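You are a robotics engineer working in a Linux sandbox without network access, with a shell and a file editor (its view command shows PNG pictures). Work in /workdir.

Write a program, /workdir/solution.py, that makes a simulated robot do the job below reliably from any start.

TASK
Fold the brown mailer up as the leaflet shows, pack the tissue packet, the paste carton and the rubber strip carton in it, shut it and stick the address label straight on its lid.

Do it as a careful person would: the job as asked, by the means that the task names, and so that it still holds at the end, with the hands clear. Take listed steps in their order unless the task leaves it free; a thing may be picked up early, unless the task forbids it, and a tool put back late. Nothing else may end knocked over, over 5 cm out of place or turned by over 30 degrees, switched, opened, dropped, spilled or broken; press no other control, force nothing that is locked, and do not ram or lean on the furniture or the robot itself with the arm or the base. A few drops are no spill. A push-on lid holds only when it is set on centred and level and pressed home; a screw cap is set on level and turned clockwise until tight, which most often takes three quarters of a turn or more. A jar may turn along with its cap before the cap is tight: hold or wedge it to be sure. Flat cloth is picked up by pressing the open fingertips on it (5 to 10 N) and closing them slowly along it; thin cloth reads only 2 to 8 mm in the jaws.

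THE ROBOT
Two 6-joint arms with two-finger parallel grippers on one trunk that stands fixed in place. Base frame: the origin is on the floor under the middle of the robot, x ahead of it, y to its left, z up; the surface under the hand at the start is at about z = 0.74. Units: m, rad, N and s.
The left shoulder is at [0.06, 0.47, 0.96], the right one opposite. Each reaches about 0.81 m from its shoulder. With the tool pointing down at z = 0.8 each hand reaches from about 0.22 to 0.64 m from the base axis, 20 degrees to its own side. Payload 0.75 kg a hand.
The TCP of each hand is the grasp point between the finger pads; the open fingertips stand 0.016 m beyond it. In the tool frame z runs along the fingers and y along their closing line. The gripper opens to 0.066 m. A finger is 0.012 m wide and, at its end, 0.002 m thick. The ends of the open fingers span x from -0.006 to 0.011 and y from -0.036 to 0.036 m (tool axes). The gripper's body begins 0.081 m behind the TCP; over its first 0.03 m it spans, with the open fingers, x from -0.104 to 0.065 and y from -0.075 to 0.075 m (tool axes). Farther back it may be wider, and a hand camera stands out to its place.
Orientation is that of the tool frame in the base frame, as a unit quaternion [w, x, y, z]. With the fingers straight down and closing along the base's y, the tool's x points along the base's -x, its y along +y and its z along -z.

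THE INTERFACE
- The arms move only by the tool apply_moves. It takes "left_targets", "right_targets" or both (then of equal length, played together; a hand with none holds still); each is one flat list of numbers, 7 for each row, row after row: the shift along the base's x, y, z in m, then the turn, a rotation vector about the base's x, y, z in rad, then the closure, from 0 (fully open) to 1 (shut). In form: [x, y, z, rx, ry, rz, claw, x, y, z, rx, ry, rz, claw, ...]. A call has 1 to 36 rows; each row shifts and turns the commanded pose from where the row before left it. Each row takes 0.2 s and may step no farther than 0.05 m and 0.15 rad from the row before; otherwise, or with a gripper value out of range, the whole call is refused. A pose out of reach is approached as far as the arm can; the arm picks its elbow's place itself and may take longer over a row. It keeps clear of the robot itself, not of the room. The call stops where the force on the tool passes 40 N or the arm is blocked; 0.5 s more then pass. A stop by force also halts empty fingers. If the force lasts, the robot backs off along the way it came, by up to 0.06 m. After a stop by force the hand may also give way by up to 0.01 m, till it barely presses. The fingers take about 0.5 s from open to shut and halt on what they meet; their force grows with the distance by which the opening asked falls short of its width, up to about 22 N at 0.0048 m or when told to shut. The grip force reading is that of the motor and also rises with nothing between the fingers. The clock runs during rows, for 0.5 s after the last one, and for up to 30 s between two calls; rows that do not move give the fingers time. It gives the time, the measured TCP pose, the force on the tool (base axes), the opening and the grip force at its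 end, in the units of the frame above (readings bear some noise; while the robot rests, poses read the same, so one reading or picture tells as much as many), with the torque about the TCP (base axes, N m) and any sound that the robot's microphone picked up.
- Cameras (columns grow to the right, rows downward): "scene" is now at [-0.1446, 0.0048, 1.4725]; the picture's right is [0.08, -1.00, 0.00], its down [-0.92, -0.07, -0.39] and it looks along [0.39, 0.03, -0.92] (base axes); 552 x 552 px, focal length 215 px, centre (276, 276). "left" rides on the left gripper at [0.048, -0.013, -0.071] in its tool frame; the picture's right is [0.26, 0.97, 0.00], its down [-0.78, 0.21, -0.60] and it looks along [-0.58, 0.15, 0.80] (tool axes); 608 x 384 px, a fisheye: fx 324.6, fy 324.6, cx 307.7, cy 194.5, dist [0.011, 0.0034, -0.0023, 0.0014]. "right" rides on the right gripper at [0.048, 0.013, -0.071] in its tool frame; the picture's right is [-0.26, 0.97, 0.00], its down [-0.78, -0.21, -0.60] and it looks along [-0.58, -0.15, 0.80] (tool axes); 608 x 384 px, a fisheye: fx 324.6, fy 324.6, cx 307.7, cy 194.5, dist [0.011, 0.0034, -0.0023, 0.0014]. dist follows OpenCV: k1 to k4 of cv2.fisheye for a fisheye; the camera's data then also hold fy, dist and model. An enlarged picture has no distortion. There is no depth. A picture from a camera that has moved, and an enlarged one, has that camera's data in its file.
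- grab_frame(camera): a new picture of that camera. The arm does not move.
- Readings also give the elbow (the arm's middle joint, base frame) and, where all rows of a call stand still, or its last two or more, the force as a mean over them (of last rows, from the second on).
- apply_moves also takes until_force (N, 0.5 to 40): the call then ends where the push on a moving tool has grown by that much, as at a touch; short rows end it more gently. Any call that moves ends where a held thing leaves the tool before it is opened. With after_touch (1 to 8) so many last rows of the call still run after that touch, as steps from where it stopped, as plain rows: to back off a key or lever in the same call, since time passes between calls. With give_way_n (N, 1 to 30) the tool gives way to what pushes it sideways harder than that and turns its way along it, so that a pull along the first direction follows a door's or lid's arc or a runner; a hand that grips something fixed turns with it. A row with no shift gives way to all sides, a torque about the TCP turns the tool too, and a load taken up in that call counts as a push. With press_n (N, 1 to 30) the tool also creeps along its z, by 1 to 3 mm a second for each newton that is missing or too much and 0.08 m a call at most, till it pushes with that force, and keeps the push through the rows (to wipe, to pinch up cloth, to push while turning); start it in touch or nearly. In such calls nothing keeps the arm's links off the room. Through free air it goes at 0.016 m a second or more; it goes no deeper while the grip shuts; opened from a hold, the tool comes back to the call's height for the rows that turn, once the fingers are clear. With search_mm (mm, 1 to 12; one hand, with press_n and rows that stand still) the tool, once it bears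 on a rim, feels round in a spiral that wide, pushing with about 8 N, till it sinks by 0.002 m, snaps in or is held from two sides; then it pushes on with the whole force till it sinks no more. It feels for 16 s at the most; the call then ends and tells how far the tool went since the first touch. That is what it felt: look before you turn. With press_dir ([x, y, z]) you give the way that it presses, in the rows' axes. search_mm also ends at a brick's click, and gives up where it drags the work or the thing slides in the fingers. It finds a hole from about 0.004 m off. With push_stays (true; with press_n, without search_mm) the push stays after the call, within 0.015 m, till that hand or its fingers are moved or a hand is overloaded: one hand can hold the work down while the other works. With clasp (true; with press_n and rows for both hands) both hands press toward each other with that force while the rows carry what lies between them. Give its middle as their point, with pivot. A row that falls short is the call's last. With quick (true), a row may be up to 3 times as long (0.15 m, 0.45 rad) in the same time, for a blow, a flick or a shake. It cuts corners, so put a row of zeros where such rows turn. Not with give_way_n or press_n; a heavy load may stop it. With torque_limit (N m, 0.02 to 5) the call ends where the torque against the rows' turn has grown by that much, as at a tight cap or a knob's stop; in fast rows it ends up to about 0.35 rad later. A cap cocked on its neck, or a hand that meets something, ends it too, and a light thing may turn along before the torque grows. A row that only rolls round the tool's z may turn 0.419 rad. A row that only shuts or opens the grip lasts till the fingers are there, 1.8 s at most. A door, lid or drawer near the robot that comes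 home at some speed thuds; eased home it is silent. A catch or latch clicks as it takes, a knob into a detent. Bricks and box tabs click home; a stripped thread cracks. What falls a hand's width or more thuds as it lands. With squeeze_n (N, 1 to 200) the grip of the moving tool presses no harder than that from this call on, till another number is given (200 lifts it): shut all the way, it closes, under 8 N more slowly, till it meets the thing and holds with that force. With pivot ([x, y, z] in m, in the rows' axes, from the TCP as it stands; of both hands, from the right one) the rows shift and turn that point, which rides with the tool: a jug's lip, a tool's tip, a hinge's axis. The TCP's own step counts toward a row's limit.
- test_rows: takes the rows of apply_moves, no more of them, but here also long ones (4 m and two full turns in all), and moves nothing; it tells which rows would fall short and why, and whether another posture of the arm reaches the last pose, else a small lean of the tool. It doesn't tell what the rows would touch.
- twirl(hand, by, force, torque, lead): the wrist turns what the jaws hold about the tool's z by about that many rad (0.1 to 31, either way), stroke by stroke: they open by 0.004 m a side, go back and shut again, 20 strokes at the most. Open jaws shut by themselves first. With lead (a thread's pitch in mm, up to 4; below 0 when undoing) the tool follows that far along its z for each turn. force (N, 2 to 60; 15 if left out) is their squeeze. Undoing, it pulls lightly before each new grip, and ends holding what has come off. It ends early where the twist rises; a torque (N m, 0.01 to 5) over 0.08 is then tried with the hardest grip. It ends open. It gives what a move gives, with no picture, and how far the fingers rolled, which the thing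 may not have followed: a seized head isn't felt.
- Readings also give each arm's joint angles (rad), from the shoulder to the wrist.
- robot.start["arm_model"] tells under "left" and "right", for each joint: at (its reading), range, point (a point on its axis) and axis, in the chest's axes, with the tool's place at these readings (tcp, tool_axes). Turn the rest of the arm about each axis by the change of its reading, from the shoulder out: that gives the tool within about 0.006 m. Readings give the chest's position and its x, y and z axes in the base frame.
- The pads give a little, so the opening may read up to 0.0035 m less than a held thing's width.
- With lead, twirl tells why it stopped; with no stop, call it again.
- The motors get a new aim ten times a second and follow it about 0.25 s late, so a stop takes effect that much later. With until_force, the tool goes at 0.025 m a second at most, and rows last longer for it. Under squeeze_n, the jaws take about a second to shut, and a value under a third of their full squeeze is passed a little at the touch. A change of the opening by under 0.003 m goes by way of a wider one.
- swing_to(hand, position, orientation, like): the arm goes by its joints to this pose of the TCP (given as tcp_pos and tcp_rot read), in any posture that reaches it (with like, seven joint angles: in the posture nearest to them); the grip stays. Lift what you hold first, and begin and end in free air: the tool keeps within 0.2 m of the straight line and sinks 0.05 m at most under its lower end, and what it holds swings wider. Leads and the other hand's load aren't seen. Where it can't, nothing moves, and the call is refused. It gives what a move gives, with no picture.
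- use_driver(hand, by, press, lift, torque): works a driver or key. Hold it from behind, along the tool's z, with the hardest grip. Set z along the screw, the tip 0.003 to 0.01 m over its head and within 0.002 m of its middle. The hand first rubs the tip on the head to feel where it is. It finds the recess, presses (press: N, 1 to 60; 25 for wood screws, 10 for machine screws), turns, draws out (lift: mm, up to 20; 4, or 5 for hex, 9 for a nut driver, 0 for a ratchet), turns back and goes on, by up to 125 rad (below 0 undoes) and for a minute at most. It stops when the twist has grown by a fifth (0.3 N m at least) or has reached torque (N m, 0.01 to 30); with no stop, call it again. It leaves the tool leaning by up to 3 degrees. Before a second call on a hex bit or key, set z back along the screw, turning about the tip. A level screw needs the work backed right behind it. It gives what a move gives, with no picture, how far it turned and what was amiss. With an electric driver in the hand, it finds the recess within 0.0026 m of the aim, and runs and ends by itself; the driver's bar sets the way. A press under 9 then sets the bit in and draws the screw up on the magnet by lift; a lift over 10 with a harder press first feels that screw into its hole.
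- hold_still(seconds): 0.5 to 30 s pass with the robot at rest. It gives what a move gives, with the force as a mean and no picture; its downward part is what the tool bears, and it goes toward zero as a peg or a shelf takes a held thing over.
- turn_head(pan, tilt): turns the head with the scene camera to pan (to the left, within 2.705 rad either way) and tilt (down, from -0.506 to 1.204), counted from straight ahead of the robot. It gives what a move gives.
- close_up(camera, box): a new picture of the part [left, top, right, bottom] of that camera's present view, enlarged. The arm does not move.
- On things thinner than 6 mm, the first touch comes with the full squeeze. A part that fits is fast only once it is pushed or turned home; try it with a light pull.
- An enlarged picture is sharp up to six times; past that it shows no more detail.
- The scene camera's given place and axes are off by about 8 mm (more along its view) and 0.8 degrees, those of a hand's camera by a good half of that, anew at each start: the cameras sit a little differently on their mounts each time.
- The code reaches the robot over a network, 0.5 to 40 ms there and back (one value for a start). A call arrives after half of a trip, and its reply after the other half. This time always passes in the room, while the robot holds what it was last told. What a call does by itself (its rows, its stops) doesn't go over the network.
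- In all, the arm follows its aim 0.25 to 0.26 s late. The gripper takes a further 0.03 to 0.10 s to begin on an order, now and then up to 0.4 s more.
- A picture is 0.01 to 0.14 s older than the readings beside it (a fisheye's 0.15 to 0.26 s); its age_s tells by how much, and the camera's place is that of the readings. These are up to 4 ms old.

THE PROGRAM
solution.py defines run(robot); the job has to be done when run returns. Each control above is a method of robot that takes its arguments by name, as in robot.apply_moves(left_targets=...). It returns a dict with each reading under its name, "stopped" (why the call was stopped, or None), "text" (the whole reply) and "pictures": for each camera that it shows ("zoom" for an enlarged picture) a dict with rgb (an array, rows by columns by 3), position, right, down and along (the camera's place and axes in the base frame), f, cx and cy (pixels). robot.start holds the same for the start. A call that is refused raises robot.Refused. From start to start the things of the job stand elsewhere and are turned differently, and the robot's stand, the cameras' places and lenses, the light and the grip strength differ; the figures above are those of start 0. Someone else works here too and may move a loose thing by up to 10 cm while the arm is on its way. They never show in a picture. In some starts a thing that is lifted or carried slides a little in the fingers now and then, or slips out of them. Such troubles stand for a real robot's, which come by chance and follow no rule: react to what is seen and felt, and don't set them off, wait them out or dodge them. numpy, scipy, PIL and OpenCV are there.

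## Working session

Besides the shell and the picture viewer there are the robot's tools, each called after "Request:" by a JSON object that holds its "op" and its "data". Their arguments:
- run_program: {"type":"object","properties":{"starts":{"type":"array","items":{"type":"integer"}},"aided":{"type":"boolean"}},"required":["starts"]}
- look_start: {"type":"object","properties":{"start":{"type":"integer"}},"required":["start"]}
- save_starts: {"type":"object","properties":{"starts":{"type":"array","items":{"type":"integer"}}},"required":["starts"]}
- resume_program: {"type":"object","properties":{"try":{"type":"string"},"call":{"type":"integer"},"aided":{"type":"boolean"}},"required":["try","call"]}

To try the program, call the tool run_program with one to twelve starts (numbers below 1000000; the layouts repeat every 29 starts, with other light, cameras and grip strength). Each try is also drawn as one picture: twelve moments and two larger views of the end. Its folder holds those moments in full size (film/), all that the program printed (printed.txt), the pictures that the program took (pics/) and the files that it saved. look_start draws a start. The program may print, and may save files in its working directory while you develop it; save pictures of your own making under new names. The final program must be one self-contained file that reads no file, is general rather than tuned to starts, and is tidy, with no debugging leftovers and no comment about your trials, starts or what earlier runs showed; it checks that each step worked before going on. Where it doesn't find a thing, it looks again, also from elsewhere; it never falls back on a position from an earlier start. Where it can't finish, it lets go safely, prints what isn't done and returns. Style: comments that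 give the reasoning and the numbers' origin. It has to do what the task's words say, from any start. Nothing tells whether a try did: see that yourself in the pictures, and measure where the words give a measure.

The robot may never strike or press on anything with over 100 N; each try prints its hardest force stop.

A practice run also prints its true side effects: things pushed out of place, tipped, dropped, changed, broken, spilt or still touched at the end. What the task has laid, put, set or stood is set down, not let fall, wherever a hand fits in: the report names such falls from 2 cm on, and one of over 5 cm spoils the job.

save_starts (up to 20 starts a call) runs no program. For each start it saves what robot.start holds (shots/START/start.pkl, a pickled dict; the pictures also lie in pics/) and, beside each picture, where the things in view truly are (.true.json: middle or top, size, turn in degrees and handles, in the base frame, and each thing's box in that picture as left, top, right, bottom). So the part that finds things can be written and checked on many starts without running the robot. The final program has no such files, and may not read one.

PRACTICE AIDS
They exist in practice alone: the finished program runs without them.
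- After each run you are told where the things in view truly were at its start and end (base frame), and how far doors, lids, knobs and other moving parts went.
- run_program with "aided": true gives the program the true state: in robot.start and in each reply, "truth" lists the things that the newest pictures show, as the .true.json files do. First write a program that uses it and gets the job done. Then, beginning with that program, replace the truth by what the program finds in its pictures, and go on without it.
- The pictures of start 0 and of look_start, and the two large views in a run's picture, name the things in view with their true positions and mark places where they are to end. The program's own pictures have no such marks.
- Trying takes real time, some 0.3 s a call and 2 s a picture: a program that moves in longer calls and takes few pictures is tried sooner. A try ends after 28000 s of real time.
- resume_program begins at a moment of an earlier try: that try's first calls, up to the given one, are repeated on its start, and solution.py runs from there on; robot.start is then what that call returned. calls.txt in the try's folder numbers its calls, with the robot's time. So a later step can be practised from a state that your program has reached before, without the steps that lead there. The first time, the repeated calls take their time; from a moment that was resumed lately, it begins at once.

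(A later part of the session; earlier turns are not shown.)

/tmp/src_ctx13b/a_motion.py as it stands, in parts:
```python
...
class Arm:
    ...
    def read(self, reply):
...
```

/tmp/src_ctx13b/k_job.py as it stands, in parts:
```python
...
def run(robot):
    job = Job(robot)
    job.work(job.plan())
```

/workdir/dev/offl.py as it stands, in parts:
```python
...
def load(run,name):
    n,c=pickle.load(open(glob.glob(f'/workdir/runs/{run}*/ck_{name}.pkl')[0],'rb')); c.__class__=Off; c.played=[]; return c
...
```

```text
truly, at the start (base frame, m): brown mailer middle [0.334, 0.036, 0.75], turned -90.0 degrees; tissue packet middle [0.516, 0.345, 0.757], turned 29.0 degrees; brown mailer inside top [0.338, 0.036, 0.752], turned -90.0 degrees; paste carton middle [0.468, 0.437, 0.758], turned -35.0 degrees; rubber strip carton middle [0.308, 0.402, 0.757], turned -66.0 degrees; address label middle [0.408, -0.283, 0.824], turned -90.0 degrees; brown mailer back wall middle [0.41, 0.037, 0.75], turned to -0.0 degrees (shut 90.0, open 0.0); packing board middle [0.406, 0.037, 0.744], turned -90.0 degrees; brown mailer right outer wall middle [0.334, -0.086, 0.75], turned to 0.0 degrees (shut 90.0, open 0.0); brown mailer front wall middle [0.257, 0.036, 0.75], turned to 0.0 degrees (shut 90.0, open 0.0); brown mailer right back ear middle [0.409, -0.074, 0.75], turned to 0.0 degrees (shut 90.0, open 0.0); brown mailer left inner wall middle [0.333, 0.223, 0.75], turned to -0.0 degrees (shut 90.0, open 0.0); brown mailer right front ear middle [0.259, -0.075, 0.75], turned to -0.0 degrees (shut 90.0, open 0.0); brown mailer right wall top middle [0.335, -0.119, 0.75], turned to -0.0 degrees (shut 90.0, open 0.0); brown mailer lid middle [0.485, 0.037, 0.75], turned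 to -0.0 degrees (shut 90.0, open 0.0); brown mailer left wall top middle [0.333, 0.191, 0.75], turned to -0.0 degrees (shut 90.0, open 0.0)
truly, at the end (base frame, m): brown mailer middle [0.377, 0.017, 0.75], turned -87.0 degrees; rubber strip carton middle [0.36, -0.03, 0.76], turned 93.0 degrees; address label middle [0.38, -0.004, 0.808], turned -87.0 degrees; bare wing panel middle [0.389, -0.595, 0.753], turned 90.0 degrees; label feeder middle [0.469, -0.283, 0.786], turned -90.0 degrees; bare tail panel middle [0.39, -0.67, 0.753], turned -90.0 degrees; ring weight middle [0.52, -0.61, 0.75], turned -90.0 degrees; brown mailer left wall top middle [0.372, 0.107, 0.809], turned to 81.6 degrees (shut 90.0, open 0.0); brown mailer left front ear middle [0.344, 0.106, 0.779], turned to 89.4 degrees (shut 90.0, open 0.0); brown mailer left outer wall middle [0.372, 0.11, 0.78], turned to 89.6 degrees (shut 90.0, open 0.0); brown mailer left inner wall middle [0.373, 0.103, 0.781], turned to 97.6 degrees (shut 90.0, open 0.0); brown mailer left lid wing middle [0.374, 0.097, 0.785], turned to 94.7 degrees (shut 90.0, open 0.0); bare wing panel middle [0.389, -0.75, 0.753], turned -90.0 degrees; brown mailer right wall top middle [0.381, -0.073, 0.809], turned to 88.0 degrees (shut 90.0, open 0.0); brown mailer right front ear middle [0.352, -0.074, 0.779], turned to 89.4 degrees (shut 90.0, open 0.0); ring weight middle [0.585, -0.61, 0.75], turned -90.0 degrees
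truly, parts that move: brown mailer back wall turns from 90 (shut) to 0 (open) degrees: -0 at the start, -0 to 145.9 on the way, 91.3 at the end; brown mailer right outer wall turns from 90 (shut) to 0 (open) degrees: 0 at the start, 0 to 90.5 on the way, 89.5 at the end; brown mailer front wall turns from 90 (shut) to 0 (open) degrees: 0 at the start, 0 to 147.4 on the way, 86.3 at the end; brown mailer right back ear turns from 90 (shut) to 0 (open) degrees: 0 at the start, -9.3 to 151.7 on the way, 89.4 at the end; brown mailer left inner wall turns from 90 (shut) to 0 (open) degrees: -0 at the start, -0 to 108.6 on the way, 97.6 at the end; brown mailer right front ear turns from 90 (shut) to 0 (open) degrees: -0 at the start, -32 to 152.7 on the way, 89.4 at the end; brown mailer right wall top turns from 90 (shut) to 0 (open) degrees: -0 at the start, -0 to 88 on the way, 88 at the end; brown mailer lid turns from 90 (shut) to 0 (open) degrees: -0 at the start, -3.7 to 91.7 on the way, 91.6 at the end
blank [330.8 35.7] [7, 6] [80, 80]
 L39  (331 36 0)  
<aside 45> L67 lfe=6/-0 lw=15 (331 35 0)  
 L87 B=46 (387 36 3)  
 L104 B=86 (383 36 3)  
<back 106> L129 F=88 B=74 lfe=-15 rfe=-17 (386 37 3)  
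<walls 131> L138 F=93 rbe=-12 (391 34 1)  
 L149 lfe=92 (392 36 2)  
 L161 F=88 B=85 lbe=19 (384 38 7)  
 L168 F=94 (388 36 5)  
 L180 F=89 B=67 lbe=88 (391 38 6)  
 L188 F=94 (391 39 2)  
 L198 lw=19 rfe=91 (394 37 3)  
 L211 F=88 rbe=89 (397 39 5)  
<ears 213> L227 ro=47 (394 38 0)  
 L233 B=86 lw=-3 (393 36 -0)  
 (click 239) L244 ro=89 (395 36 0)  
<left 246> L260 lo=47 (395 34 -0)  
 (click 267) L274 lo=89 (369 15 1)  
<right 276>   off tissue [40.3 -1.8] -1
   off tissue [20.1 -1.6] -0
 L302  (369 15 1)  
 L320  (368 15 1)  
 L340  (367 14 2)  
   t[30.4 -3.1]90/0 p[0.2 26.7]91/0 r[-15.8 -46.8]89/0
<packed 344> L363 Tk=54 lw=95 (370 16 4)  
 L379 rw=95 (372 18 2)  
<flaps 381> L396 B=90 Lid=89 Tk=89 (372 18 2)  
   F=85 lw=95 lp[2 57] box[0 0 0]
<shut 400>   white z94 [-1.6 -15.3] -2.3
 L447  (373 16 3)  
   white z61 [1.9 -20.3] 0.5
   F=86 lw=95 lp[2 57] box[1 1 0]
<label 452>The mailer is folded, packed, shut and labelled.

start 25: the program ran to its end; ended at 1223 s after 441 calls; force stops 0; side effects: none; picture: runs/095_start25/film.png
truly, at the start (base frame, m): brown mailer middle [0.337, -0.049, 0.75], turned -91.0 degrees; tissue packet middle [0.485, 0.16, 0.757], turned 96.0 degrees; brown mailer inside top [0.341, -0.049, 0.752], turned -91.0 degrees; paste carton middle [0.377, 0.356, 0.758], turned 49.0 degrees; rubber strip carton middle [0.296, 0.347, 0.757], turned 175.0 degrees; address label middle [0.403, -0.37, 0.824], turned -91.0 degrees; brown mailer left inner wall middle [0.34, 0.137, 0.75], turned to -0.0 degrees (shut 90.0, open 0.0); brown mailer left wall top middle [0.34, 0.106, 0.75], turned to -0.0 degrees (shut 90.0, open 0.0); brown mailer left outer wall middle [0.339, 0.074, 0.75], turned to 0.0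 degrees (shut 90.0, open 0.0); brown mailer left back ear middle [0.414, 0.06, 0.75], turned to 0.0 degrees (shut 90.0, open 0.0); brown mailer left front ear middle [0.264, 0.063, 0.75], turned to -0.0 degrees (shut 90.0, open 0.0); brown mailer front wall middle [0.261, -0.047, 0.75], turned to 0.0 degrees (shut 90.0, open 0.0); brown mailer right front ear middle [0.26, -0.158, 0.75], turned to -0.0 degrees (shut 90.0, open 0.0); brown mailer right outer wall middle [0.335, -0.171, 0.75], turned to 0.0 degrees (shut 90.0, open 0.0); brown mailer left lid wing middle [0.49, 0.051, 0.75], turned to 0.0 degrees (shut 90.0, open 0.0); brown mailer back wall middle [0.414, -0.05, 0.75], turned to -0.0 degrees (shut 90.0, open 0.0)
truly, at the end (base frame, m): brown mailer middle [0.373, 0.01, 0.75], turned -90.0 degrees; rubber strip carton middle [0.357, -0.036, 0.76], turned -90.0 degrees; address label middle [0.377, -0.011, 0.808], turned -90.0 degrees; label feeder middle [0.464, -0.371, 0.786], turned -91.0 degrees; bare wing panel middle [0.39, -0.645, 0.753], turned 90.0 degrees; bare tail panel middle [0.39, -0.72, 0.753], turned -90.0 degrees; brown mailer left wall top middle [0.373, 0.1, 0.809], turned to 80.8 degrees (shut 90.0, open 0.0); brown mailer left front ear middle [0.345, 0.1, 0.778], turned to 89.4 degrees (shut 90.0, open 0.0); brown mailer left outer wall middle [0.373, 0.104, 0.78], turned to 89.6 degrees (shut 90.0, open 0.0); brown mailer left inner wall middle [0.373, 0.096, 0.781], turned to 98.4 degrees (shut 90.0, open 0.0); brown mailer right wall top middle [0.372, -0.08, 0.809], turned to 87.0 degrees (shut 90.0, open 0.0); brown mailer left lid wing middle [0.374, 0.091, 0.785], turned to 94.1 degrees (shut 90.0, open 0.0); ring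 weight middle [0.52, -0.66, 0.75], turned -90.0 degrees; brown mailer right outer wall middle [0.372, -0.084, 0.78], turned to 89.5 degrees (shut 90.0, open 0.0); brown mailer right inner wall middle [0.372, -0.076, 0.781], turned to 92.3 degrees (shut 90.0, open 0.0); brown mailer right lid wing middle [0.374, -0.07, 0.785], turned to 94.7 degrees (shut 90.0, open 0.0)
truly, parts that move: brown mailer left inner wall turns from 90 (shut) to 0 (open) degrees: -0 at the start, -0 to 112.1 on the way, 98.4 at the end; brown mailer left wall top turns from 90 (shut) to 0 (open) degrees: -0 at the start, -0 to 81.3 on the way, 80.8 at the end; brown mailer left outer wall turns from 90 (shut) to 0 (open) degrees: 0 at the start, 0 to 90.5 on the way, 89.6 at the end; brown mailer left back ear turns from 90 (shut) to 0 (open) degrees: 0 at the start, -8.4 to 157.6 on the way, 89.4 at the end; brown mailer left front ear turns from 90 (shut) to 0 (open) degrees: -0 at the start, -28.1 to 157.1 on the way, 89.4 at the end; brown mailer front wall turns from 90 (shut) to 0 (open) degrees: 0 at the start, 0 to 146.7 on the way, 89 at the end; brown mailer right front ear turns from 90 (shut) to 0 (open) degrees: -0 at the start, -13.5 to 156.8 on the way, 89.4 at the end; brown mailer right outer wall turns from 90 (shut) to 0 (open) degrees: 0 at the start, -0.7 to 90.4 on the way, 89.5 at the end
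blank [336.8 -47.7] [8, 8] [79, 80]
 L39  (336 -47 -0)  
 L58  (336 -48 -0)  
<aside 64> L85 rfe=8/-0 rw=14 (337 -47 0)  
 L106 B=46 rw=11/18 (390 -44 -1) d[0.3 0.6]1.6 
 L121 B=86 rfe=7/0 (390 -46 -1)  
<back 123> L147 F=89 B=73 lfe=-14 rfe=-14 (394 -46 -0)  
<walls 149> L153  (391 -45 -0)  
 L164 lfe=89 (391 -45 -0)  
 L176 B=68 lfe=96 lbe=92 (391 -45 -0)  
 L182  (391 -44 -1)  
 L193 rfe=93 (391 -43 -1)  
 L205 rbe=91 (391 -43 -0)  
<ears 207> L221 lo=47 rfe=93/80 (395 -50 -1)  
 L227 B=86 rfe=93/79 rw=-3 (395 -50 -0)  
 (click 235) L240 lo=89 rfe=76 (394 -49 -0)  
<left 242> L255 rfe=87 ro=47 (395 16 1) d[-2.4 0.3]1.7 
 (click 262) L269 ro=89 (371 14 0)  
<right 271> L289  (371 14 0)  
 L308  (366 15 0) d[-2.3 0.3]1.4 
 L330  (365 14 1)  
   t[30.5 -1.4]91/0 p[0.8 29.9]89/0 r[-13.9 -45]89/0
<packed 334> L352 Tk=51 lw=94 (368 12 3)  
 L367 rw=95 (369 13 1)  
<flaps 369> L385 Lid=88 Tk=90 (370 13 1)  
   F=89 B=91 lw=94 lp[2 57] box[2 -1 -1]
<shut 389>    END CLEARANCE 401 right -0.003
   off addres [-3.5 0.1] -1
   white z94 [1.6 -15.7] -1.3
 L436  (370 11 1)  
   white z61 [3.6 -20.9] 0.4
   F=89 lw=94 rw=95 lp[2 57] box[2 0 -1]
<label 441>The mailer is folded, packed, shut and labelled.

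start 29: the program ran to its end; ended at 1257 s after 455 calls; force stops 0; side effects: none; picture: runs/095_start29/film.png
truly, at the start (base frame, m): brown mailer middle [0.244, 0.014, 0.75], turned -90.0 degrees; tissue packet middle [0.465, 0.354, 0.757], turned -59.0 degrees; brown mailer inside top [0.248, 0.014, 0.752], turned -90.0 degrees; paste carton middle [0.433, 0.242, 0.758], turned 9.0 degrees; rubber strip carton middle [0.368, 0.419, 0.757], turned 106.0 degrees; address label middle [0.314, -0.306, 0.824], turned -90.0 degrees; brown mailer back wall middle [0.32, 0.014, 0.75], turned to -0.0 degrees (shut 90.0, open 0.0); brown mailer lid middle [0.395, 0.013, 0.75], turned to -0.0 degrees (shut 90.0, open 0.0); packing board middle [0.316, 0.014, 0.744], turned -90.0 degrees; brown mailer right lid wing middle [0.394, -0.09, 0.75], turned to 0.0 degrees (shut 90.0, open 0.0); brown mailer right back ear middle [0.318, -0.097, 0.75], turned to 0.0 degrees (shut 90.0, open 0.0); brown mailer tuck flap middle [0.466, 0.013, 0.75], turned to -0.0 degrees (shut 90.0, open 0.0); brown mailer left lid wing middle [0.396, 0.116, 0.75], turned to 0.0 degrees (shut 90.0, open 0.0); brown mailer left back ear middle [0.319, 0.124, 0.75], turned to 0.0 degrees (shut 90.0, open 0.0); brown mailer right outer wall middle [0.243, -0.108, 0.75], turned to 0.0 degrees (shut 90.0, open 0.0); brown mailer right wall top middle [0.243, -0.141, 0.75], turned to -0.0 degrees (shut 90.0, open 0.0)
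truly, at the end (base frame, m): brown mailer middle [0.385, 0.013, 0.75], turned -89.0 degrees; tissue packet middle [0.465, 0.353, 0.757], turned -59.0 degrees; brown mailer inside top [0.389, 0.014, 0.752], turned -89.0 degrees; paste carton middle [0.392, 0.295, 0.758], turned 0.0 degrees; rubber strip carton middle [0.369, 0.419, 0.757], turned 106.0 degrees; address label middle [0.315, -0.307, 0.824], turned -90.0 degrees; label feeder middle [0.375, -0.307, 0.786], turned -90.0 degrees; bare wing panel middle [0.29, -0.595, 0.753], turned 90.0 degrees; bare tail panel middle [0.29, -0.67, 0.753], turned -90.0 degrees; ring weight middle [0.42, -0.61, 0.75], turned -90.0 degrees; brown mailer left wall top middle [0.383, 0.145, 0.798], turned to 43.3 degrees (shut 90.0, open 0.0); ring weight middle [0.485, -0.61, 0.75], turned -90.0 degrees; ring weight middle [0.42, -0.675, 0.75], turned -90.0 degrees; brown mailer left inner wall middle [0.384, 0.118, 0.808], turned to 72.6 degrees (shut 90.0, open 0.0); brown mailer left lid wing middle [0.421, 0.101, 0.855], turned to 74.6 degrees (shut 90.0, open 0.0); bare wing panel middle [0.29, -0.75, 0.753], turned -90.0 degrees
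truly, parts that move: brown mailer back wall turns from 90 (shut) to 0 (open) degrees: -0 at the start, -0 to 143.4 on the way, 83.8 at the end; brown mailer lid turns from 90 (shut) to 0 (open) degrees: -0 at the start, -2.2 to 7.4 on the way, 1.5 at the end; brown mailer right lid wing turns from 90 (shut) to 0 (open) degrees: 0 at the start, -32.6 to 9.7 on the way, -2.2 at the end; brown mailer right back ear turns from 90 (shut) to 0 (open) degrees: 0 at the start, -2.9 to 150.7 on the way, 89.3 at the end; brown mailer tuck flap turns from 90 (shut) to 0 (open) degrees: -0 at the start, -0 to 1.5 on the way, 1.5 at the end; brown mailer left lid wing turns from 90 (shut) to 0 (open) degrees: 0 at the start, 0 to 79 on the way, 74.6 at the end; brown mailer left back ear turns from 90 (shut) to 0 (open) degrees: 0 at the start, -15.3 to 153.3 on the way, 89.2 at the end; brown mailer right outer wall turns from 90 (shut) to 0 (open) degrees: 0 at the start, 0 to 90.4 on the way, 89.6 at the end
blank [242.4 16.6] [6, 7] [80, 77]
 L39  (241 17 0)  
 L56  (241 17 0)  
<aside 62> L85 lw=13 (242 16 0)  
 L107 B=45 rw=-2/10 (387 12 5)  
 L122 B=84 (379 11 5)  
<back 124> L147 F=89 B=71 lfe=-13 (380 11 5)  
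<walls 149> L156 F=98 rfe=-16 (384 13 3)  
 L166 lfe=82 (388 16 3)  
 L178 F=89 B=81 lfe=91 lbe=18 (379 19 10)  
 L184 F=95 (386 16 6)  
 L196 F=89 B=69 lfe=96 lbe=90 (386 21 9) d[-2.4 1.8]0.4 
 L205 F=95 (390 20 4)  
 L214 rfe=90 (395 21 7)  
 L226 F=89 lfe=86 rbe=88 (399 22 9)  
<ears 228> L242 ro=49 (394 44 0) d[-2.5 1.7]0.5 q0.67
 L248 B=83 rfe=96/89 (393 43 -1)  
 (click 256) L261 lfe=96 ro=89 (395 44 1) d[-2.9 2]0.8 
<left 263> L275 lo=49 ro=95 (397 16 -0)  q0.64
 L281 B=89 ro=96/90 (395 17 -0) d[-2.7 2.4]0.7 
   STOP 285 row 30 (left hand): the held thing left
     in ['roll_side', 'fold_side'] l[9 87 20] w16 F[8 -9 -6]
 L309 B=79 lw=75 lo=42 lt=67/45 li=108/68 ro=90 (393 16 -0)  q0.56
 L314 lt=60 li=113 (393 17 -0)  q0.51
 L320 B=90 lbe=101 lt=85 li=29 (392 18 -0) d[-2.9 2.4]0.6 q0.62
   STOP 328 row 24 (left hand): the held thing left
     in ['roll_side', 'fold_side'] l[-3 88 18] w16 F[5 -10 -5]
 L349 lfe=107 lbe=108 lo=53 lt=78/46 li=31/71 (394 15 -1)  
 L354 ro=95 (393 16 -1)  q0.59
 L384 B=82 lfe=100 lbe=102 lo=48 lt=78/44 li=32/72 ro=89 (389 17 0)  q0.64
 L390 li=37 ro=96/90 (390 16 0)  q0.60
 L418 lt=85/44 li=27/73 ro=89 (385 16 1)  q0.67
 L423 ro=96/90 (385 16 0)  q0.60
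 L453 lt=83/43 li=28/73 ro=89 (381 18 1) d[-2.1 2.2]0.2 q0.63
Gave up: folding the second side wall didn't succeed. Not done: folding the second side wall; packing the goods; folding the lid's tuck and wings; shutting the lid; sticking the label on

start 47: the program ran to its end; ended at 1293 s after 479 calls; force stops 0; side effects: none; picture: runs/095_start47/film.png
truly, at the start (base frame, m): brown mailer middle [0.298, 0.025, 0.75], turned -90.0 degrees; tissue packet middle [0.362, 0.434, 0.757], turned 128.0 degrees; brown mailer inside top [0.302, 0.025, 0.752], turned -90.0 degrees; paste carton middle [0.486, 0.202, 0.758], turned 145.0 degrees; rubber strip carton middle [0.403, 0.21, 0.757], turned -101.0 degrees; address label middle [0.37, -0.295, 0.824], turned -90.0 degrees; brown mailer right back ear middle [0.373, -0.085, 0.75], turned to 0.0 degrees (shut 90.0, open 0.0); brown mailer right outer wall middle [0.298, -0.098, 0.75], turned to 0.0 degrees (shut 90.0, open 0.0); brown mailer right wall top middle [0.298, -0.13, 0.75], turned to -0.0 degrees (shut 90.0, open 0.0); brown mailer right inner wall middle [0.298, -0.161, 0.75], turned to -0.0 degrees (shut 90.0, open 0.0); brown mailer right lid wing middle [0.449, -0.078, 0.75], turned to 0.0 degrees (shut 90.0, open 0.0); brown mailer back wall middle [0.375, 0.025, 0.75], turned to -0.0 degrees (shut 90.0, open 0.0); brown mailer right front ear middle [0.223, -0.085, 0.75], turned to -0.0 degrees (shut 90.0, open 0.0); packing board middle [0.37, 0.025, 0.744], turned -90.0 degrees; brown mailer lid middle [0.449, 0.025, 0.75], turned to -0.0 degrees (shut 90.0, open 0.0); brown mailer front wall middle [0.222, 0.025, 0.75], turned to 0.0 degrees (shut 90.0, open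 0.0)
truly, at the end (base frame, m): brown mailer middle [0.37, 0.016, 0.75], turned -89.0 degrees; rubber strip carton middle [0.356, -0.03, 0.76], turned -88.0 degrees; address label middle [0.376, -0.005, 0.808], turned -88.0 degrees; bare wing panel middle [0.339, -0.595, 0.753], turned 90.0 degrees; label feeder middle [0.432, -0.295, 0.786], turned -90.0 degrees; bare tail panel middle [0.34, -0.67, 0.753], turned -90.0 degrees; ring weight middle [0.47, -0.61, 0.75], turned -90.0 degrees; brown mailer left wall top middle [0.368, 0.106, 0.809], turned to 83.8 degrees (shut 90.0, open 0.0); brown mailer left front ear middle [0.339, 0.105, 0.779], turned to 89.4 degrees (shut 90.0, open 0.0); ring weight middle [0.535, -0.61, 0.75], turned -90.0 degrees; brown mailer left outer wall middle [0.368, 0.11, 0.78], turned to 89.5 degrees (shut 90.0, open 0.0); bare wing panel middle [0.339, -0.75, 0.753], turned -90.0 degrees; brown mailer left inner wall middle [0.368, 0.102, 0.781], turned to 95.5 degrees (shut 90.0, open 0.0); brown mailer left lid wing middle [0.37, 0.096, 0.785], turned to 94.8 degrees (shut 90.0, open 0.0); brown mailer right wall top middle [0.373, -0.074, 0.809], turned to 86.8 degrees (shut 90.0, open 0.0); brown mailer right front ear middle [0.344, -0.075, 0.779], turned to 89.4 degrees (shut 90.0, open 0.0)
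truly, parts that move: brown mailer right back ear turns from 90 (shut) to 0 (open) degrees: 0 at the start, -9.8 to 148.9 on the way, 89.4 at the end; brown mailer right outer wall turns from 90 (shut) to 0 (open) degrees: 0 at the start, 0 to 90.5 on the way, 89.5 at the end; brown mailer right wall top turns from 90 (shut) to 0 (open) degrees: -0 at the start, -0 to 87 on the way, 86.8 at the end; brown mailer right inner wall turns from 90 (shut) to 0 (open) degrees: -0 at the start, -0 to 111 on the way, 92.5 at the end; brown mailer right lid wing turns from 90 (shut) to 0 (open) degrees: 0 at the start, -3.6 to 162.1 on the way, 95.5 at the end; brown mailer back wall turns from 90 (shut) to 0 (open) degrees: -0 at the start, -0 to 146.2 on the way, 91.3 at the end; brown mailer right front ear turns from 90 (shut) to 0 (open) degrees: -0 at the start, -25 to 156 on the way, 89.4 at the end; brown mailer lid turns from 90 (shut) to 0 (open) degrees: -0 at the start, -4.2 to 91.6 on the way, 91.6 at the end
blank [296.3 24.3] [8, 8] [80, 80]
 L39 lfe=7/-0 (296 24 -0)  
 L59 lfe=7/-0 (296 24 -0)  
 L77 lfe=7/-0 (296 24 -0)  
<aside 83> L103 F=7/-1 lw=14 (298 23 -0)  
 L123 B=44 lw=11/18 (389 24 3)  
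 L140 B=86 (384 25 3)  
<back 142> L166 F=87 B=75 (387 24 3)  
<walls 168> L176 F=93 lfe=-12 rfe=-14 (392 23 1)  
 L187 lfe=92 (393 25 1)  
 L199 F=87 B=86 lbe=17 (385 26 7)  
 L206 F=94 (388 25 5)  
 L217 F=87 B=68 lbe=89 (389 28 6)  
 L224 F=94 lw=18 (393 26 3)  
 L234 rfe=92 (396 25 4)  
 L247 F=87 rbe=88 (398 26 6)  
<ears 249> L261 B=72 ro=46 (397 54 -0)  
 L267 B=87 lw=2 (397 53 -0)  
 (click 274) L279 ro=89 (398 52 0)  
<left 281> L295 lo=47 rw=5/-1 ro=95 (398 21 -1)  
 (click 302) L309 lo=89 ro=89 (366 17 1)  
<right 311> L331  (367 17 1)  
 L352  (366 17 1)  
 L372  (365 17 1)  
   t[31.2 -1]91/0 p[1 31.7]92/0 r[-14.9 -44.9]91/0
<packed 376> L393 Tk=51 lw=95 (367 14 3)  
 L408 Tk=46 rw=97 (366 16 2)  
<flaps 410> L425 Lid=89 Tk=89 (368 16 1)  
   F=86 box[1 0 0]
<shut 429>   off addres [-3.1 -0.3] -2
   white z94 [-0.6 -15.9] -2.0
 L474  (368 14 1)  
   white z61 [4.2 -21.2] -0.1
   F=86 lw=95 lp[1 57] box[0 1 0]
<label 479>The mailer is folded, packed, shut and labelled.
```

```bash
cd /workdir
cat > /tmp/t.py <<'E'
exec(open('/workdir/dev/vtest.py').read().split("if __name__")[0])
import builtins; builtins._G=globals()
for run in('095_start13','095_start21','095_start2','095_start19'):
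    for t in('aside','walls','ears','left','right','packed'):
        f=f'/workdir/runs/{run}/ck_{t}.pkl'
        if not os.path.exists(f): continue
        n,c=pickle.load(open(f,'rb')); print(run[4:],t,*['%s %s w%s'%(a.name[0],(a.lead[:,0]*1e3).round(),(a.lead[:3,1]*1e3).round()) for a in c.arms])
E
python /tmp/t.py
```

```text
start13 aside l [15 39 35 6 -23 -5] w[3 27 5] r [3 3 0 4 1 -1] w[3 17 6]
start21 aside l [1 9 1 -6 1 -2] w[2 20 6] r [-15 -3 -12 12 13 -11] w[3 16 6]
start21 walls l [7 2 6 -6 -1 9] w[2 19 7] r [-10 7 -13 14 8 -16] w[3 17 6]
start21 ears l [4 -6 15 22 -16 -21] w[3 19 8] r [-25 7 -28 -5 21 1] w[3 18 6]
start21 left l [10 -6 13 -12 8 17] w[3 17 7] r [-17 9 -24 -20 20 9] w[3 18 6]
start21 right l [-2 -6 17 -16 -10 1] w[3 19 6] r [-18 14 -29 -45 6 35] w[3 18 5]
start21 packed l [1 -1 6 -5 3 4] w[2 21 7] r [-18 14 -29 -45 6 35] w[3 18 5]
start2 aside l [1 9 1 -2 -3 1] w[3 20 7] r [2 10 11 4 -12 1] w[3 17 7]
start2 walls l [6 7 2 -5 1 9] w[3 20 6] r [-1 0 7 2 -4 1] w[3 19 8]
start2 ears l [-1 5 -1 0 0 1] w[3 18 7] r [2 -1 6 0 0 4] w[3 15 6]
start2 left l [-9 0 6 -3 9 10] w[3 17 5] r [-4 3 22 -1 -13 -8] w[3 16 8]
start2 right l [-3 -3 13 -4 9 23] w[3 18 5] r [-6 -8 26 -1 -11 9] w[3 18 9]
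start2 packed l [-12 3 8 -3 7 9] w[3 21 6] r [-6 -8 26 -1 -11 9] w[3 18 9]
start19 aside l [2 13 -9 0 9 -1] w[3 20 6] r [4 8 1 0 -7 2] w[3 16 7]
start19 walls l [-2 6 -3 -4 4 -5] w[3 18 6] r [8 10 -8 1 7 13] w[3 19 6]
start19 ears l [-7 10 1 0 -7 -10] w[3 17 5] r [0 7 10 6 -7 -3] w[2 19 6]
start19 left l [3 1 6 -6 -1 3] w[3 16 5] r [0 1 6 3 -2 -5] w[2 18 7]
start19 right l [2 5 3 3 0 -1] w[3 17 5] r [-3 9 12 -1 -4 -16] w[2 18 6]
start19 packed l [4 4 2 -3 5 0] w[3 20 6] r [-3 9 12 -1 -4 -16] w[2 18 6]
```

```bash
cd /workdir; wc -l src/*.py dev/harness.py; cat src/a_motion.py
```

```text
   407 src/a_motion.py
   189 src/b_vision.py
    60 src/c_mailer.py
   134 src/c_shapes.py
    62 src/c_view_mailer.py
   156 src/d_space.py
   165 src/e_calib.py
   116 src/e_watch.py
   194 src/f_fold.py
   223 src/g_sides.py
   115 src/h_pack.py
   183 src/i_lid.py
    72 src/j_label.py
    92 src/k_job.py
   261 dev/harness.py
  2429 total
import re
from contextlib import suppress
from functools import partial

import numpy as np
import cv2
from scipy.ndimage import map_coordinates
from scipy.spatial.transform import Rotation
from scipy.stats import theilslopes

MM = 1e-3
rad = np.radians
EX, EY, EZ = np.eye(3)


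class Failed(Exception):
    """A step that could not be done; the text says which."""


class Blocked(Failed):
    """A hand met something; the step may be tried again after a new look."""


def Rx(a):
    c, s = np.cos(a), np.sin(a)
    return np.array([[1, 0, 0], [0, c, -s], [0, s, c]])


def Ry(a):
    c, s = np.cos(a), np.sin(a)
    return np.array([[c, 0, s], [0, 1, 0], [-s, 0, c]])


def Rz(a):
    c, s = np.cos(a), np.sin(a)
    return np.array([[c, -s, 0], [s, c, 0], [0, 0, 1]])


def rotvec(R):
    return Rotation.from_matrix(R).as_rotvec()


def turn(v):
    return cv2.Rodrigues(np.asarray(v, float))[0]


def unit(v):
    v = np.asarray(v, float)
    return v / np.linalg.norm(v)


def wrap(a):
    return (a + np.pi) % (2 * np.pi) - np.pi


def aim(z, y):
    """Tool axes with the fingers along z, closing along y as nearly as can be."""
    z = unit(z)
    y = unit(np.asarray(y, float) - z * np.dot(y, z))
    return np.column_stack([np.cross(y, z), y, z])


def point(z, top):
    """Tool axes with the fingers along z and the bulky camera bracket (-x) toward `top`."""
    return aim(z, np.cross(top, z))


# ---------------------------------------------------------------- the arms

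DOWN = np.diag([-1.0, 1.0, -1.0])
# Link lengths, from robot.start["arm_model"].
UPPER, UPPER_LEAN, FORE, HAND = np.hypot(0.06, 0.3), np.arctan2(0.06, 0.3), 0.2997, 0.1997
WRIST_TO_TOOL = np.array([[0, 0, 1.0], [0, 1, 0], [-1, 0, 0]])
JOINT_LOW = np.array([-3.0, -1.75, 0.30, -2.9, -1.76, -2.9])
JOINT_HIGH = np.array([3.0, 1.16, 3.0, 2.9, 2.12, 2.9])
OPENING = 0.066
# Middle of the shut fingers' end, in tool axes. All hand paths are paths of this point.
TIP = np.array([3.5, 0, 16]) * MM
# From slow sweeps: how far each joint's aim leads it per N m of torque read, the middle of the
# torque readings between which it sticks, and the lead that its friction takes (rad). At the
# shoulder that is 20 mm of dead way in height each time it reverses.
GIVE = np.array([7.5, 8.0, 3.9, 20, 12, 20]) * 1e-3
MID_TORQUE = np.array([0, 0.75, 0.15, 0, 0, 0])
WIND_UP = np.array([3.0, 20, 6.5, 2, 4.2, 1.5]) * 1e-3
ROW_TIME = 0.2
# Corners of the gripper's rail, camera bracket and wrist (tool axes). By test_rows they must stay
# ahead of x = 0.177 wherever they are lower than the top of the robot's own platform.
BULK = np.array([[x, y * s, z] for s in (1, -1) for x, y, z in (
    (-20, 75, -74), (17, 75, -74), (-20, 75, -97), (17, 75, -97), (-36, 60, -96), (29, 60, -96), (-105, 21, -96),
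    (-115, 21, -118), (-73, 21, -137), (-22, 33, -135), (22, 33, -135), (-22, 33, -180), (22, 33, -180))]) * MM
PLATFORM_X, PLATFORM_Z = 0.177, 0.9


def leaning(side, out, toward=0, roll=0):
    """Tool axes with the hand leaning `out` to that side and `toward` the robot, rolled first (degrees)."""
    return Rx(rad(-out * side)) @ Ry(rad(-toward)) @ Rz(rad(roll * side)) @ DOWN


def side_on(side, ahead, pitch):
    """Tool axes from that side, bracket up: pointing inward, `ahead` of that and `pitch` down (degrees)."""
    a, p = rad(ahead), rad(pitch)
    return point([np.cos(p) * np.sin(a), -side * np.cos(p) * np.cos(a), -np.sin(p)], EZ)


def corner_drop(axes):
    """How far (mm) the lowest corner of a 10 by 2 mm fingertip lies under its middle."""
    return abs(axes[2, 0]) * 5 + abs(axes[2, 1]) * 2


def finger(axes, gap, toward):
    """From the point between the fingertips to the inner edge of the one that lies more `toward`."""
    return axes[:, 1] * gap / 2 * np.sign(axes[:, 1] @ toward)


def closure(gap):
    return float(np.clip(1 - gap / OPENING, 0, 1))


def shoulder(side):
    return np.array([0.06, 0.47 * side, 0.96])


def forward(side, q):
    """TCP, tool axes, and the axis and a point of each joint."""
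    S = shoulder(side)
    R1 = Rz(q[0])
    E = S + R1 @ Ry(q[1]) @ [0.06, 0, 0.3]
    R3 = R1 @ Ry(q[1] + q[2] - np.pi / 2)
    W = E + R3[:, 0] * FORE
    R4 = R3 @ Rx(q[3])
    R5 = R4 @ Ry(q[4])
    R6 = R5 @ Rx(q[5])
    axes = np.array([EZ, R1[:, 1], R1[:, 1], R3[:, 0], R4[:, 1], R5[:, 0]])
    return W + R6[:, 0] * HAND, R6 @ WRIST_TO_TOOL, axes, np.array([S, S, E, W, W, W])


def inverse(side, tcp, R, near=None):
    """Joint angles for a TCP pose, on the wrist's branch nearest to `near`; None out of reach."""
    w = tcp - R[:, 2] * HAND - shoulder(side)
    d = np.linalg.norm(w)
    if not 0.05 < d < UPPER + FORE:
        return None
    q1 = np.arctan2(w[1], w[0])
    q2 = (np.arctan2(np.hypot(w[0], w[1]), w[2]) - UPPER_LEAN
          - np.arccos((UPPER**2 + d * d - FORE**2) / (2 * UPPER * d)))
    q3 = np.pi + UPPER_LEAN - np.arccos((UPPER**2 + FORE**2 - d * d) / (2 * UPPER * FORE))
    M = (Rz(q1) @ Ry(q2 + q3 - np.pi / 2)).T @ R @ WRIST_TO_TOOL.T
    q4, q5, q6 = np.arctan2(M[1, 0], -M[2, 0]), np.arccos(np.clip(M[0, 0], -1, 1)), np.arctan2(M[0, 1], M[0, 2])
    q = np.array([q1, q2, q3, q4, q5, q6])
    if near is None:
        return q
    flipped = np.array([q1, q2, q3, q4 + np.pi, -q5, q6 + np.pi])
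    return min((near + wrap(q - near), near + wrap(flipped - near)), key=lambda v: abs(v - near).sum())


def sag(side, q):
    """Lead that the arm's own weight takes at each joint (masses and rates fitted to readings)."""
    _, R, axes, at = forward(side, q)
    masses = ((0.8, 0.3 * at[1] + 0.7 * at[2], 2), (0.73, 0.45 * at[2] + 0.55 * at[3], 4),
              (0.75, at[3] + R @ [-0.019, 0, 0.095], 6))
    load = sum(m * 9.81 * np.cross(axes, p - at)[:, 2] * (np.arange(6) < n) for m, p, n in masses)
    return load * np.array([0, 3.6, 2.5, 10, 5, 0]) * 1e-3


def nominal_mount(side):
    """The hand camera's given place and axes in the tool frame."""
    axes = [[0.2562 * side, 0.9666, 0], [-0.776, 0.2054 * side, -0.5964], [-0.5765, 0.1531 * side, 0.8027]]
    return np.array([48.2, -12.75 * side, -71.4]) * MM, Rotation.from_matrix(np.array(axes).T).as_matrix()


class Arm:
    """One arm: its readings, their calibration, and the pose it was last sent to."""

    def __init__(self, name, reply):
        self.name, self.side = name, 1 if name == "left" else -1
        self.offset = np.zeros(6)      # true joint angles less the read ones
        self.sense = np.zeros(6)       # way each joint last turned, -1 to 1
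        # The camera's true place and axes in the tool frame, and how many points of the fingers' outlines bear that out.
        self.mount, self.mount_fit = nominal_mount(self.side), 0
        self.read(reply)
        self.gap = min(self.width, OPENING)
        # Per joint: a constant part of its aim's lead and its wind-up, learnt from each free move.
        self.lead = np.column_stack([np.zeros(6), WIND_UP])
        self.doubt = np.array([np.diag([0.003, 0.2 * w]) ** 2 for w in WIND_UP])
        self.learnt_at = self.q.copy()
        self.find_aim()
        self.let_be()

    def read(self, reply):
        get = lambda key: np.array(reply[f"{self.name}_{key}"], float)
        q = get("joint angles")[[0, 1, 3, 4, 5, 6]] * ([-1, 1, 1, -1, 1, -1] if self.side > 0 else 1)
        # The TCP is read finer than the joints, so it refines the three large joints.
        tcp, _, axes, points = forward(self.side, q)
        q[:3] += np.linalg.lstsq(np.cross(axes[:3], tcp - points[:3]).T, get("tcp_pos") - tcp, rcond=0.1)[0]
        self.q, self.width = q, float(get("width"))
        force = get("mean force" if f"{self.name}_mean force" in reply else "wrist_force")
        # The force reading stands for the large joints' torques, the moment for the wrist's.
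        self.torque = np.r_[np.cross(axes[:3], points[3] - points[:3]) @ force, axes[3:] @ get("moment")]
        self.force = force

    def pose(self):
        """Where the fingertip truly is, and the tool's axes."""
        tcp, R = forward(self.side, self.q + self.offset)[:2]
        return tcp + R @ TIP, R

    def let_be(self):
        """Take the present pose as the goal, which ends any push."""
        self.goal, self.goal_axes = self.pose()
        self.goal_q, self.loaded_q, self.push = self.q.copy(), self.q.copy(), np.zeros(3)

    def joints(self, tip, R, near=None):
        """Readings that put the fingertip at this pose; None if the arm can't take them."""
        q = inverse(self.side, tip - R @ TIP, R, None if near is None else near + self.offset)
        if q is None:
            return None
        q = q - self.offset
        return q if np.all(q > JOINT_LOW) and np.all(q < JOINT_HIGH) else None

    def ease(self, tip, R):
        """How well the arm takes this pose (rad to spare): under 0 it can't, from 0.35 on it works well.

        A straight wrist is to be shunned like a joint's limit: there the rolls swing wildly. So is
        a straight elbow, with which the joints' friction reads as a force large enough to stop the robot.
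        """
        q = self.joints(tip, R)
        bulk = tip + (BULK - TIP) @ R.T
        room = np.maximum(bulk[:, 0] - PLATFORM_X, bulk[:, 2] - PLATFORM_Z).min()
        return -1 if q is None else min(q[4], q[2] - 0.3, (q - JOINT_LOW).min() + 0.25, (JOINT_HIGH - q).min() + 0.25, room * 60)

    def choose(self, choices, poses):
        """The first of the choices whose poses(choice) the arm takes well, or else the best."""
        rated = [(min(0.35, *(self.ease(*pose) for pose in poses(choice))), -k) for k, choice in enumerate(choices)]
        return choices[-max(rated)[1]]

    def error(self):
        """From the fingertip to its goal; against a thing this is the push, about 1 N a mm."""
        return self.goal - self.pose()[0]

    def yields(self, q):
        """How far each joint gives way for each newton at the fingertip."""
        tcp, R, axes, points = forward(self.side, q)
        return GIVE[:, None] * np.cross(axes, tcp + R @ TIP - points)

    def felt(self):
        """The fingertip's push, from how far the joints trail their goals; good to about 2 N."""
        trust = np.array([1, 0.5, 1, 1, 1, 0.3])
        return np.linalg.lstsq(self.yields(self.q) * trust[:, None], (self.loaded_q - self.q) * trust, rcond=None)[0]

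    def find_aim(self):
        """The pose that the motors aim at, from the torques: at the start, and after a stop."""
        self.aim = forward(self.side, self.q + sag(self.side, self.q) + self.lead[:, 0]
                           - (self.torque - MID_TORQUE) * GIVE)[:2]
        self.doubt[:, 0, 0] += 0.002**2

    def learn(self):
        """Kalman step on the leads, from how far a free move ended off its goal."""
        travel = abs(self.q - self.learnt_at).sum()
        self.learnt_at = self.q.copy()
        for j in range(6):
            P = self.doubt[j] + np.diag([0.001 + 0.003 * min(travel, 1), 0.02 * WIND_UP[j]]) ** 2
            h = np.array([1, self.sense[j]])
            gain = P @ h / (h @ P @ h + 0.0007**2)
            self.lead[j] += gain * np.clip(self.goal_q[j] - self.q[j], -0.02, 0.02)
            self.lead[j, 1] = np.clip(self.lead[j, 1], 0.3 * WIND_UP[j], 2 * WIND_UP[j])
            self.doubt[j] = P - np.outer(gain, h @ P)

    def rows(self, path):
        """Rows for apply_moves that take the true fingertip along (tip, axes, gap, push) steps.

        Each joint is aimed past its goal by the lead that weight, friction and the push take.
        """
        tcp, R = self.aim
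        rows = []
        for tip, axes, gap, push in path:
            q = self.joints(tip, axes, self.goal_q)
            if q is None:
                raise Failed(f"the {self.name} hand can't reach {np.round(tip, 3)}")
            loaded = q + self.yields(q) @ push
            self.sense = np.clip(self.sense + (loaded - self.loaded_q) / 0.001, -1, 1)
            tcp2, R2 = forward(self.side, loaded + sag(self.side, q) + self.lead[:, 0] + self.sense * self.lead[:, 1])[:2]
            # A row's limits are 0.05 m and 0.15 rad; what is over goes into the next row.
            shift, spin = tcp2 - tcp, rotvec(R2 @ R.T)
            shift = np.round(shift * min(1, 0.049 / max(np.linalg.norm(shift), 1e-9)), 4)
            spin = np.round(spin * min(1, 0.148 / max(np.linalg.norm(spin), 1e-9)), 3)
            tcp, R = tcp + shift, turn(spin) @ R
            rows += [*shift, *spin, closure(gap)]
            self.goal, self.goal_axes, self.goal_q, self.gap = np.array(tip), axes, q, gap
            self.loaded_q, self.push = loaded, push
        self.aim = tcp, R
        return [float(v) for v in rows]


class Path(list):
    """Steps of one row each, built on from an arm's goal."""

    def __init__(self, arm):
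        super().__init__()
        self.arm, self.end = arm, (arm.goal, arm.goal_axes, arm.gap, arm.push)

    def to(self, tip=None, axes=None, gap=None, push=None, speed=0.12, steps=None):
        p0, R0, g0, f0 = self.end
        f1 = f0 if push is None else np.zeros(3) + push
        p1 = p0 if tip is None else np.asarray(tip, float)
        spin = np.zeros(3) if axes is None else rotvec(axes @ R0.T)
        g1 = g0 if gap is None else gap
        n = steps or int(max(1, np.ceil(np.linalg.norm(p1 - p0) / (speed * ROW_TIME)),
                             np.ceil(np.linalg.norm(spin) / min(0.11, speed)), np.ceil(abs(g1 - g0) / 0.02),
                             np.ceil(np.linalg.norm(f1 - f0) / 3)))
        for k in np.arange(1, n + 1) / n:
            self.append((p0 + (p1 - p0) * k, turn(spin * k) @ R0, g0 + (g1 - g0) * k, f0 + (f1 - f0) * k))
        self.end = self[-1]
        return self

    def by(self, shift, **how):
        return self.to(self.end[0] + shift, **how)

    def wait(self, steps):
        self.extend([self.end] * steps)
        return self


class Rig:
    """The robot's calls, with both arms kept up to date."""

    def __init__(self, robot):
        self.robot = robot
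        self.left, self.right = Arm("left", robot.start), Arm("right", robot.start)
        self.arms = (self.left, self.right)
        self.clicked, self.carried = False, None

    def take(self, reply):
        for arm in self.arms:
            arm.read(reply)
        self.clicked |= "click" in reply["text"]
        return reply

    def play(self, *paths, free=False):
        """Run paths side by side; `free` if they end in free air."""
        n, done = max(len(p) for p in paths), 0
        while done < n:
            targets = {}
            for path in paths:
                # 33 rows and three still ones, which let the arm come to rest and give a mean force.
                rows = path.arm.rows(path.wait(n - len(path))[done:done + 33])
                targets[path.arm.name + "_targets"] = rows + [0, 0, 0, 0, 0, 0, rows[-1]] * 3
            reply = self.take(self.robot.apply_moves(**targets))
            for arm in self.arms:
                if f"{arm.name} hand out of reach" in reply["text"]:
                    arm.find_aim()
            why = reply["stopped"]
            if not why:
                done += 33
                continue
            row = re.search(r"row (\d+)", why)
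            done = min(done + min(int(row[1]) if row else 1, 33), n) - 1
            self.regain({path.arm: path[done][2] for path in paths})
            if "left the tool" not in why or self.carried:
                for arm in self.arms:
                    arm.let_be()
                raise Blocked(why.split(" (the")[0].split(";")[0])
            # Card that slides through the jaws counts as a thing lost. Go on, and give the other hand its push back.
            paths += tuple(Path(arm) for arm in self.arms if all(arm is not path.arm for path in paths))
            done = min(done + 1, n - 1)
        for path in paths if free else ():
            if not path.arm.push.any():
                path.arm.learn()

    def regain(self, gaps):
        """A stop resets the aims of both arms; that shows in the torques once they have been given rows again."""
        for arm in self.arms:
            arm.gap = gaps.get(arm, arm.gap)
        self.take(self.robot.apply_moves(**{arm.name + "_targets": [0, 0, 0, 0, 0, 0, closure(arm.gap)] * 3 for arm in self.arms}))
        for arm in self.arms:
            arm.find_aim()
            arm.loaded_q = arm.q.copy()

    def settle(self, *arms, within=1.0 * MM):
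        """In free air, take out what is left between the fingertips and their goals.

        False if a hand stays well off: then it has met something, and what it learnt is void.
        """
        learnt = [arm.lead.copy() for arm in arms]
        for _ in range(3):
            off = [arm for arm in arms if np.linalg.norm(arm.error()) > within]
            if not off:
                break
            for arm in off:
                # A joint within an encoder's step (1.5 mrad) of its goal is left as it is.
                miss = arm.goal_q - arm.q
                arm.sense = np.where(abs(miss) > 0.0008, np.sign(miss), 0.7 * arm.sense)
            self.play(*[Path(arm).wait(1) for arm in off], free=True)
        if all(np.linalg.norm(arm.error()) < within + 4 * MM for arm in arms):
            return True
        for arm, lead in zip(arms, learnt):
            arm.lead = lead
        return False

    def go(self, *paths, **how):
        """Run paths that end in free air, and settle there."""
        self.play(*paths, free=True)
        if not self.settle(*[p.arm for p in paths], **how):
            raise Blocked("a hand met something on its way")

    def picture(self, camera, box=None):
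        if box is None:
            return View(self.robot.grab_frame(camera=camera)["pictures"][camera])
        return View(self.robot.close_up(camera=camera, box=[int(v) for v in box])["pictures"]["zoom"])
```

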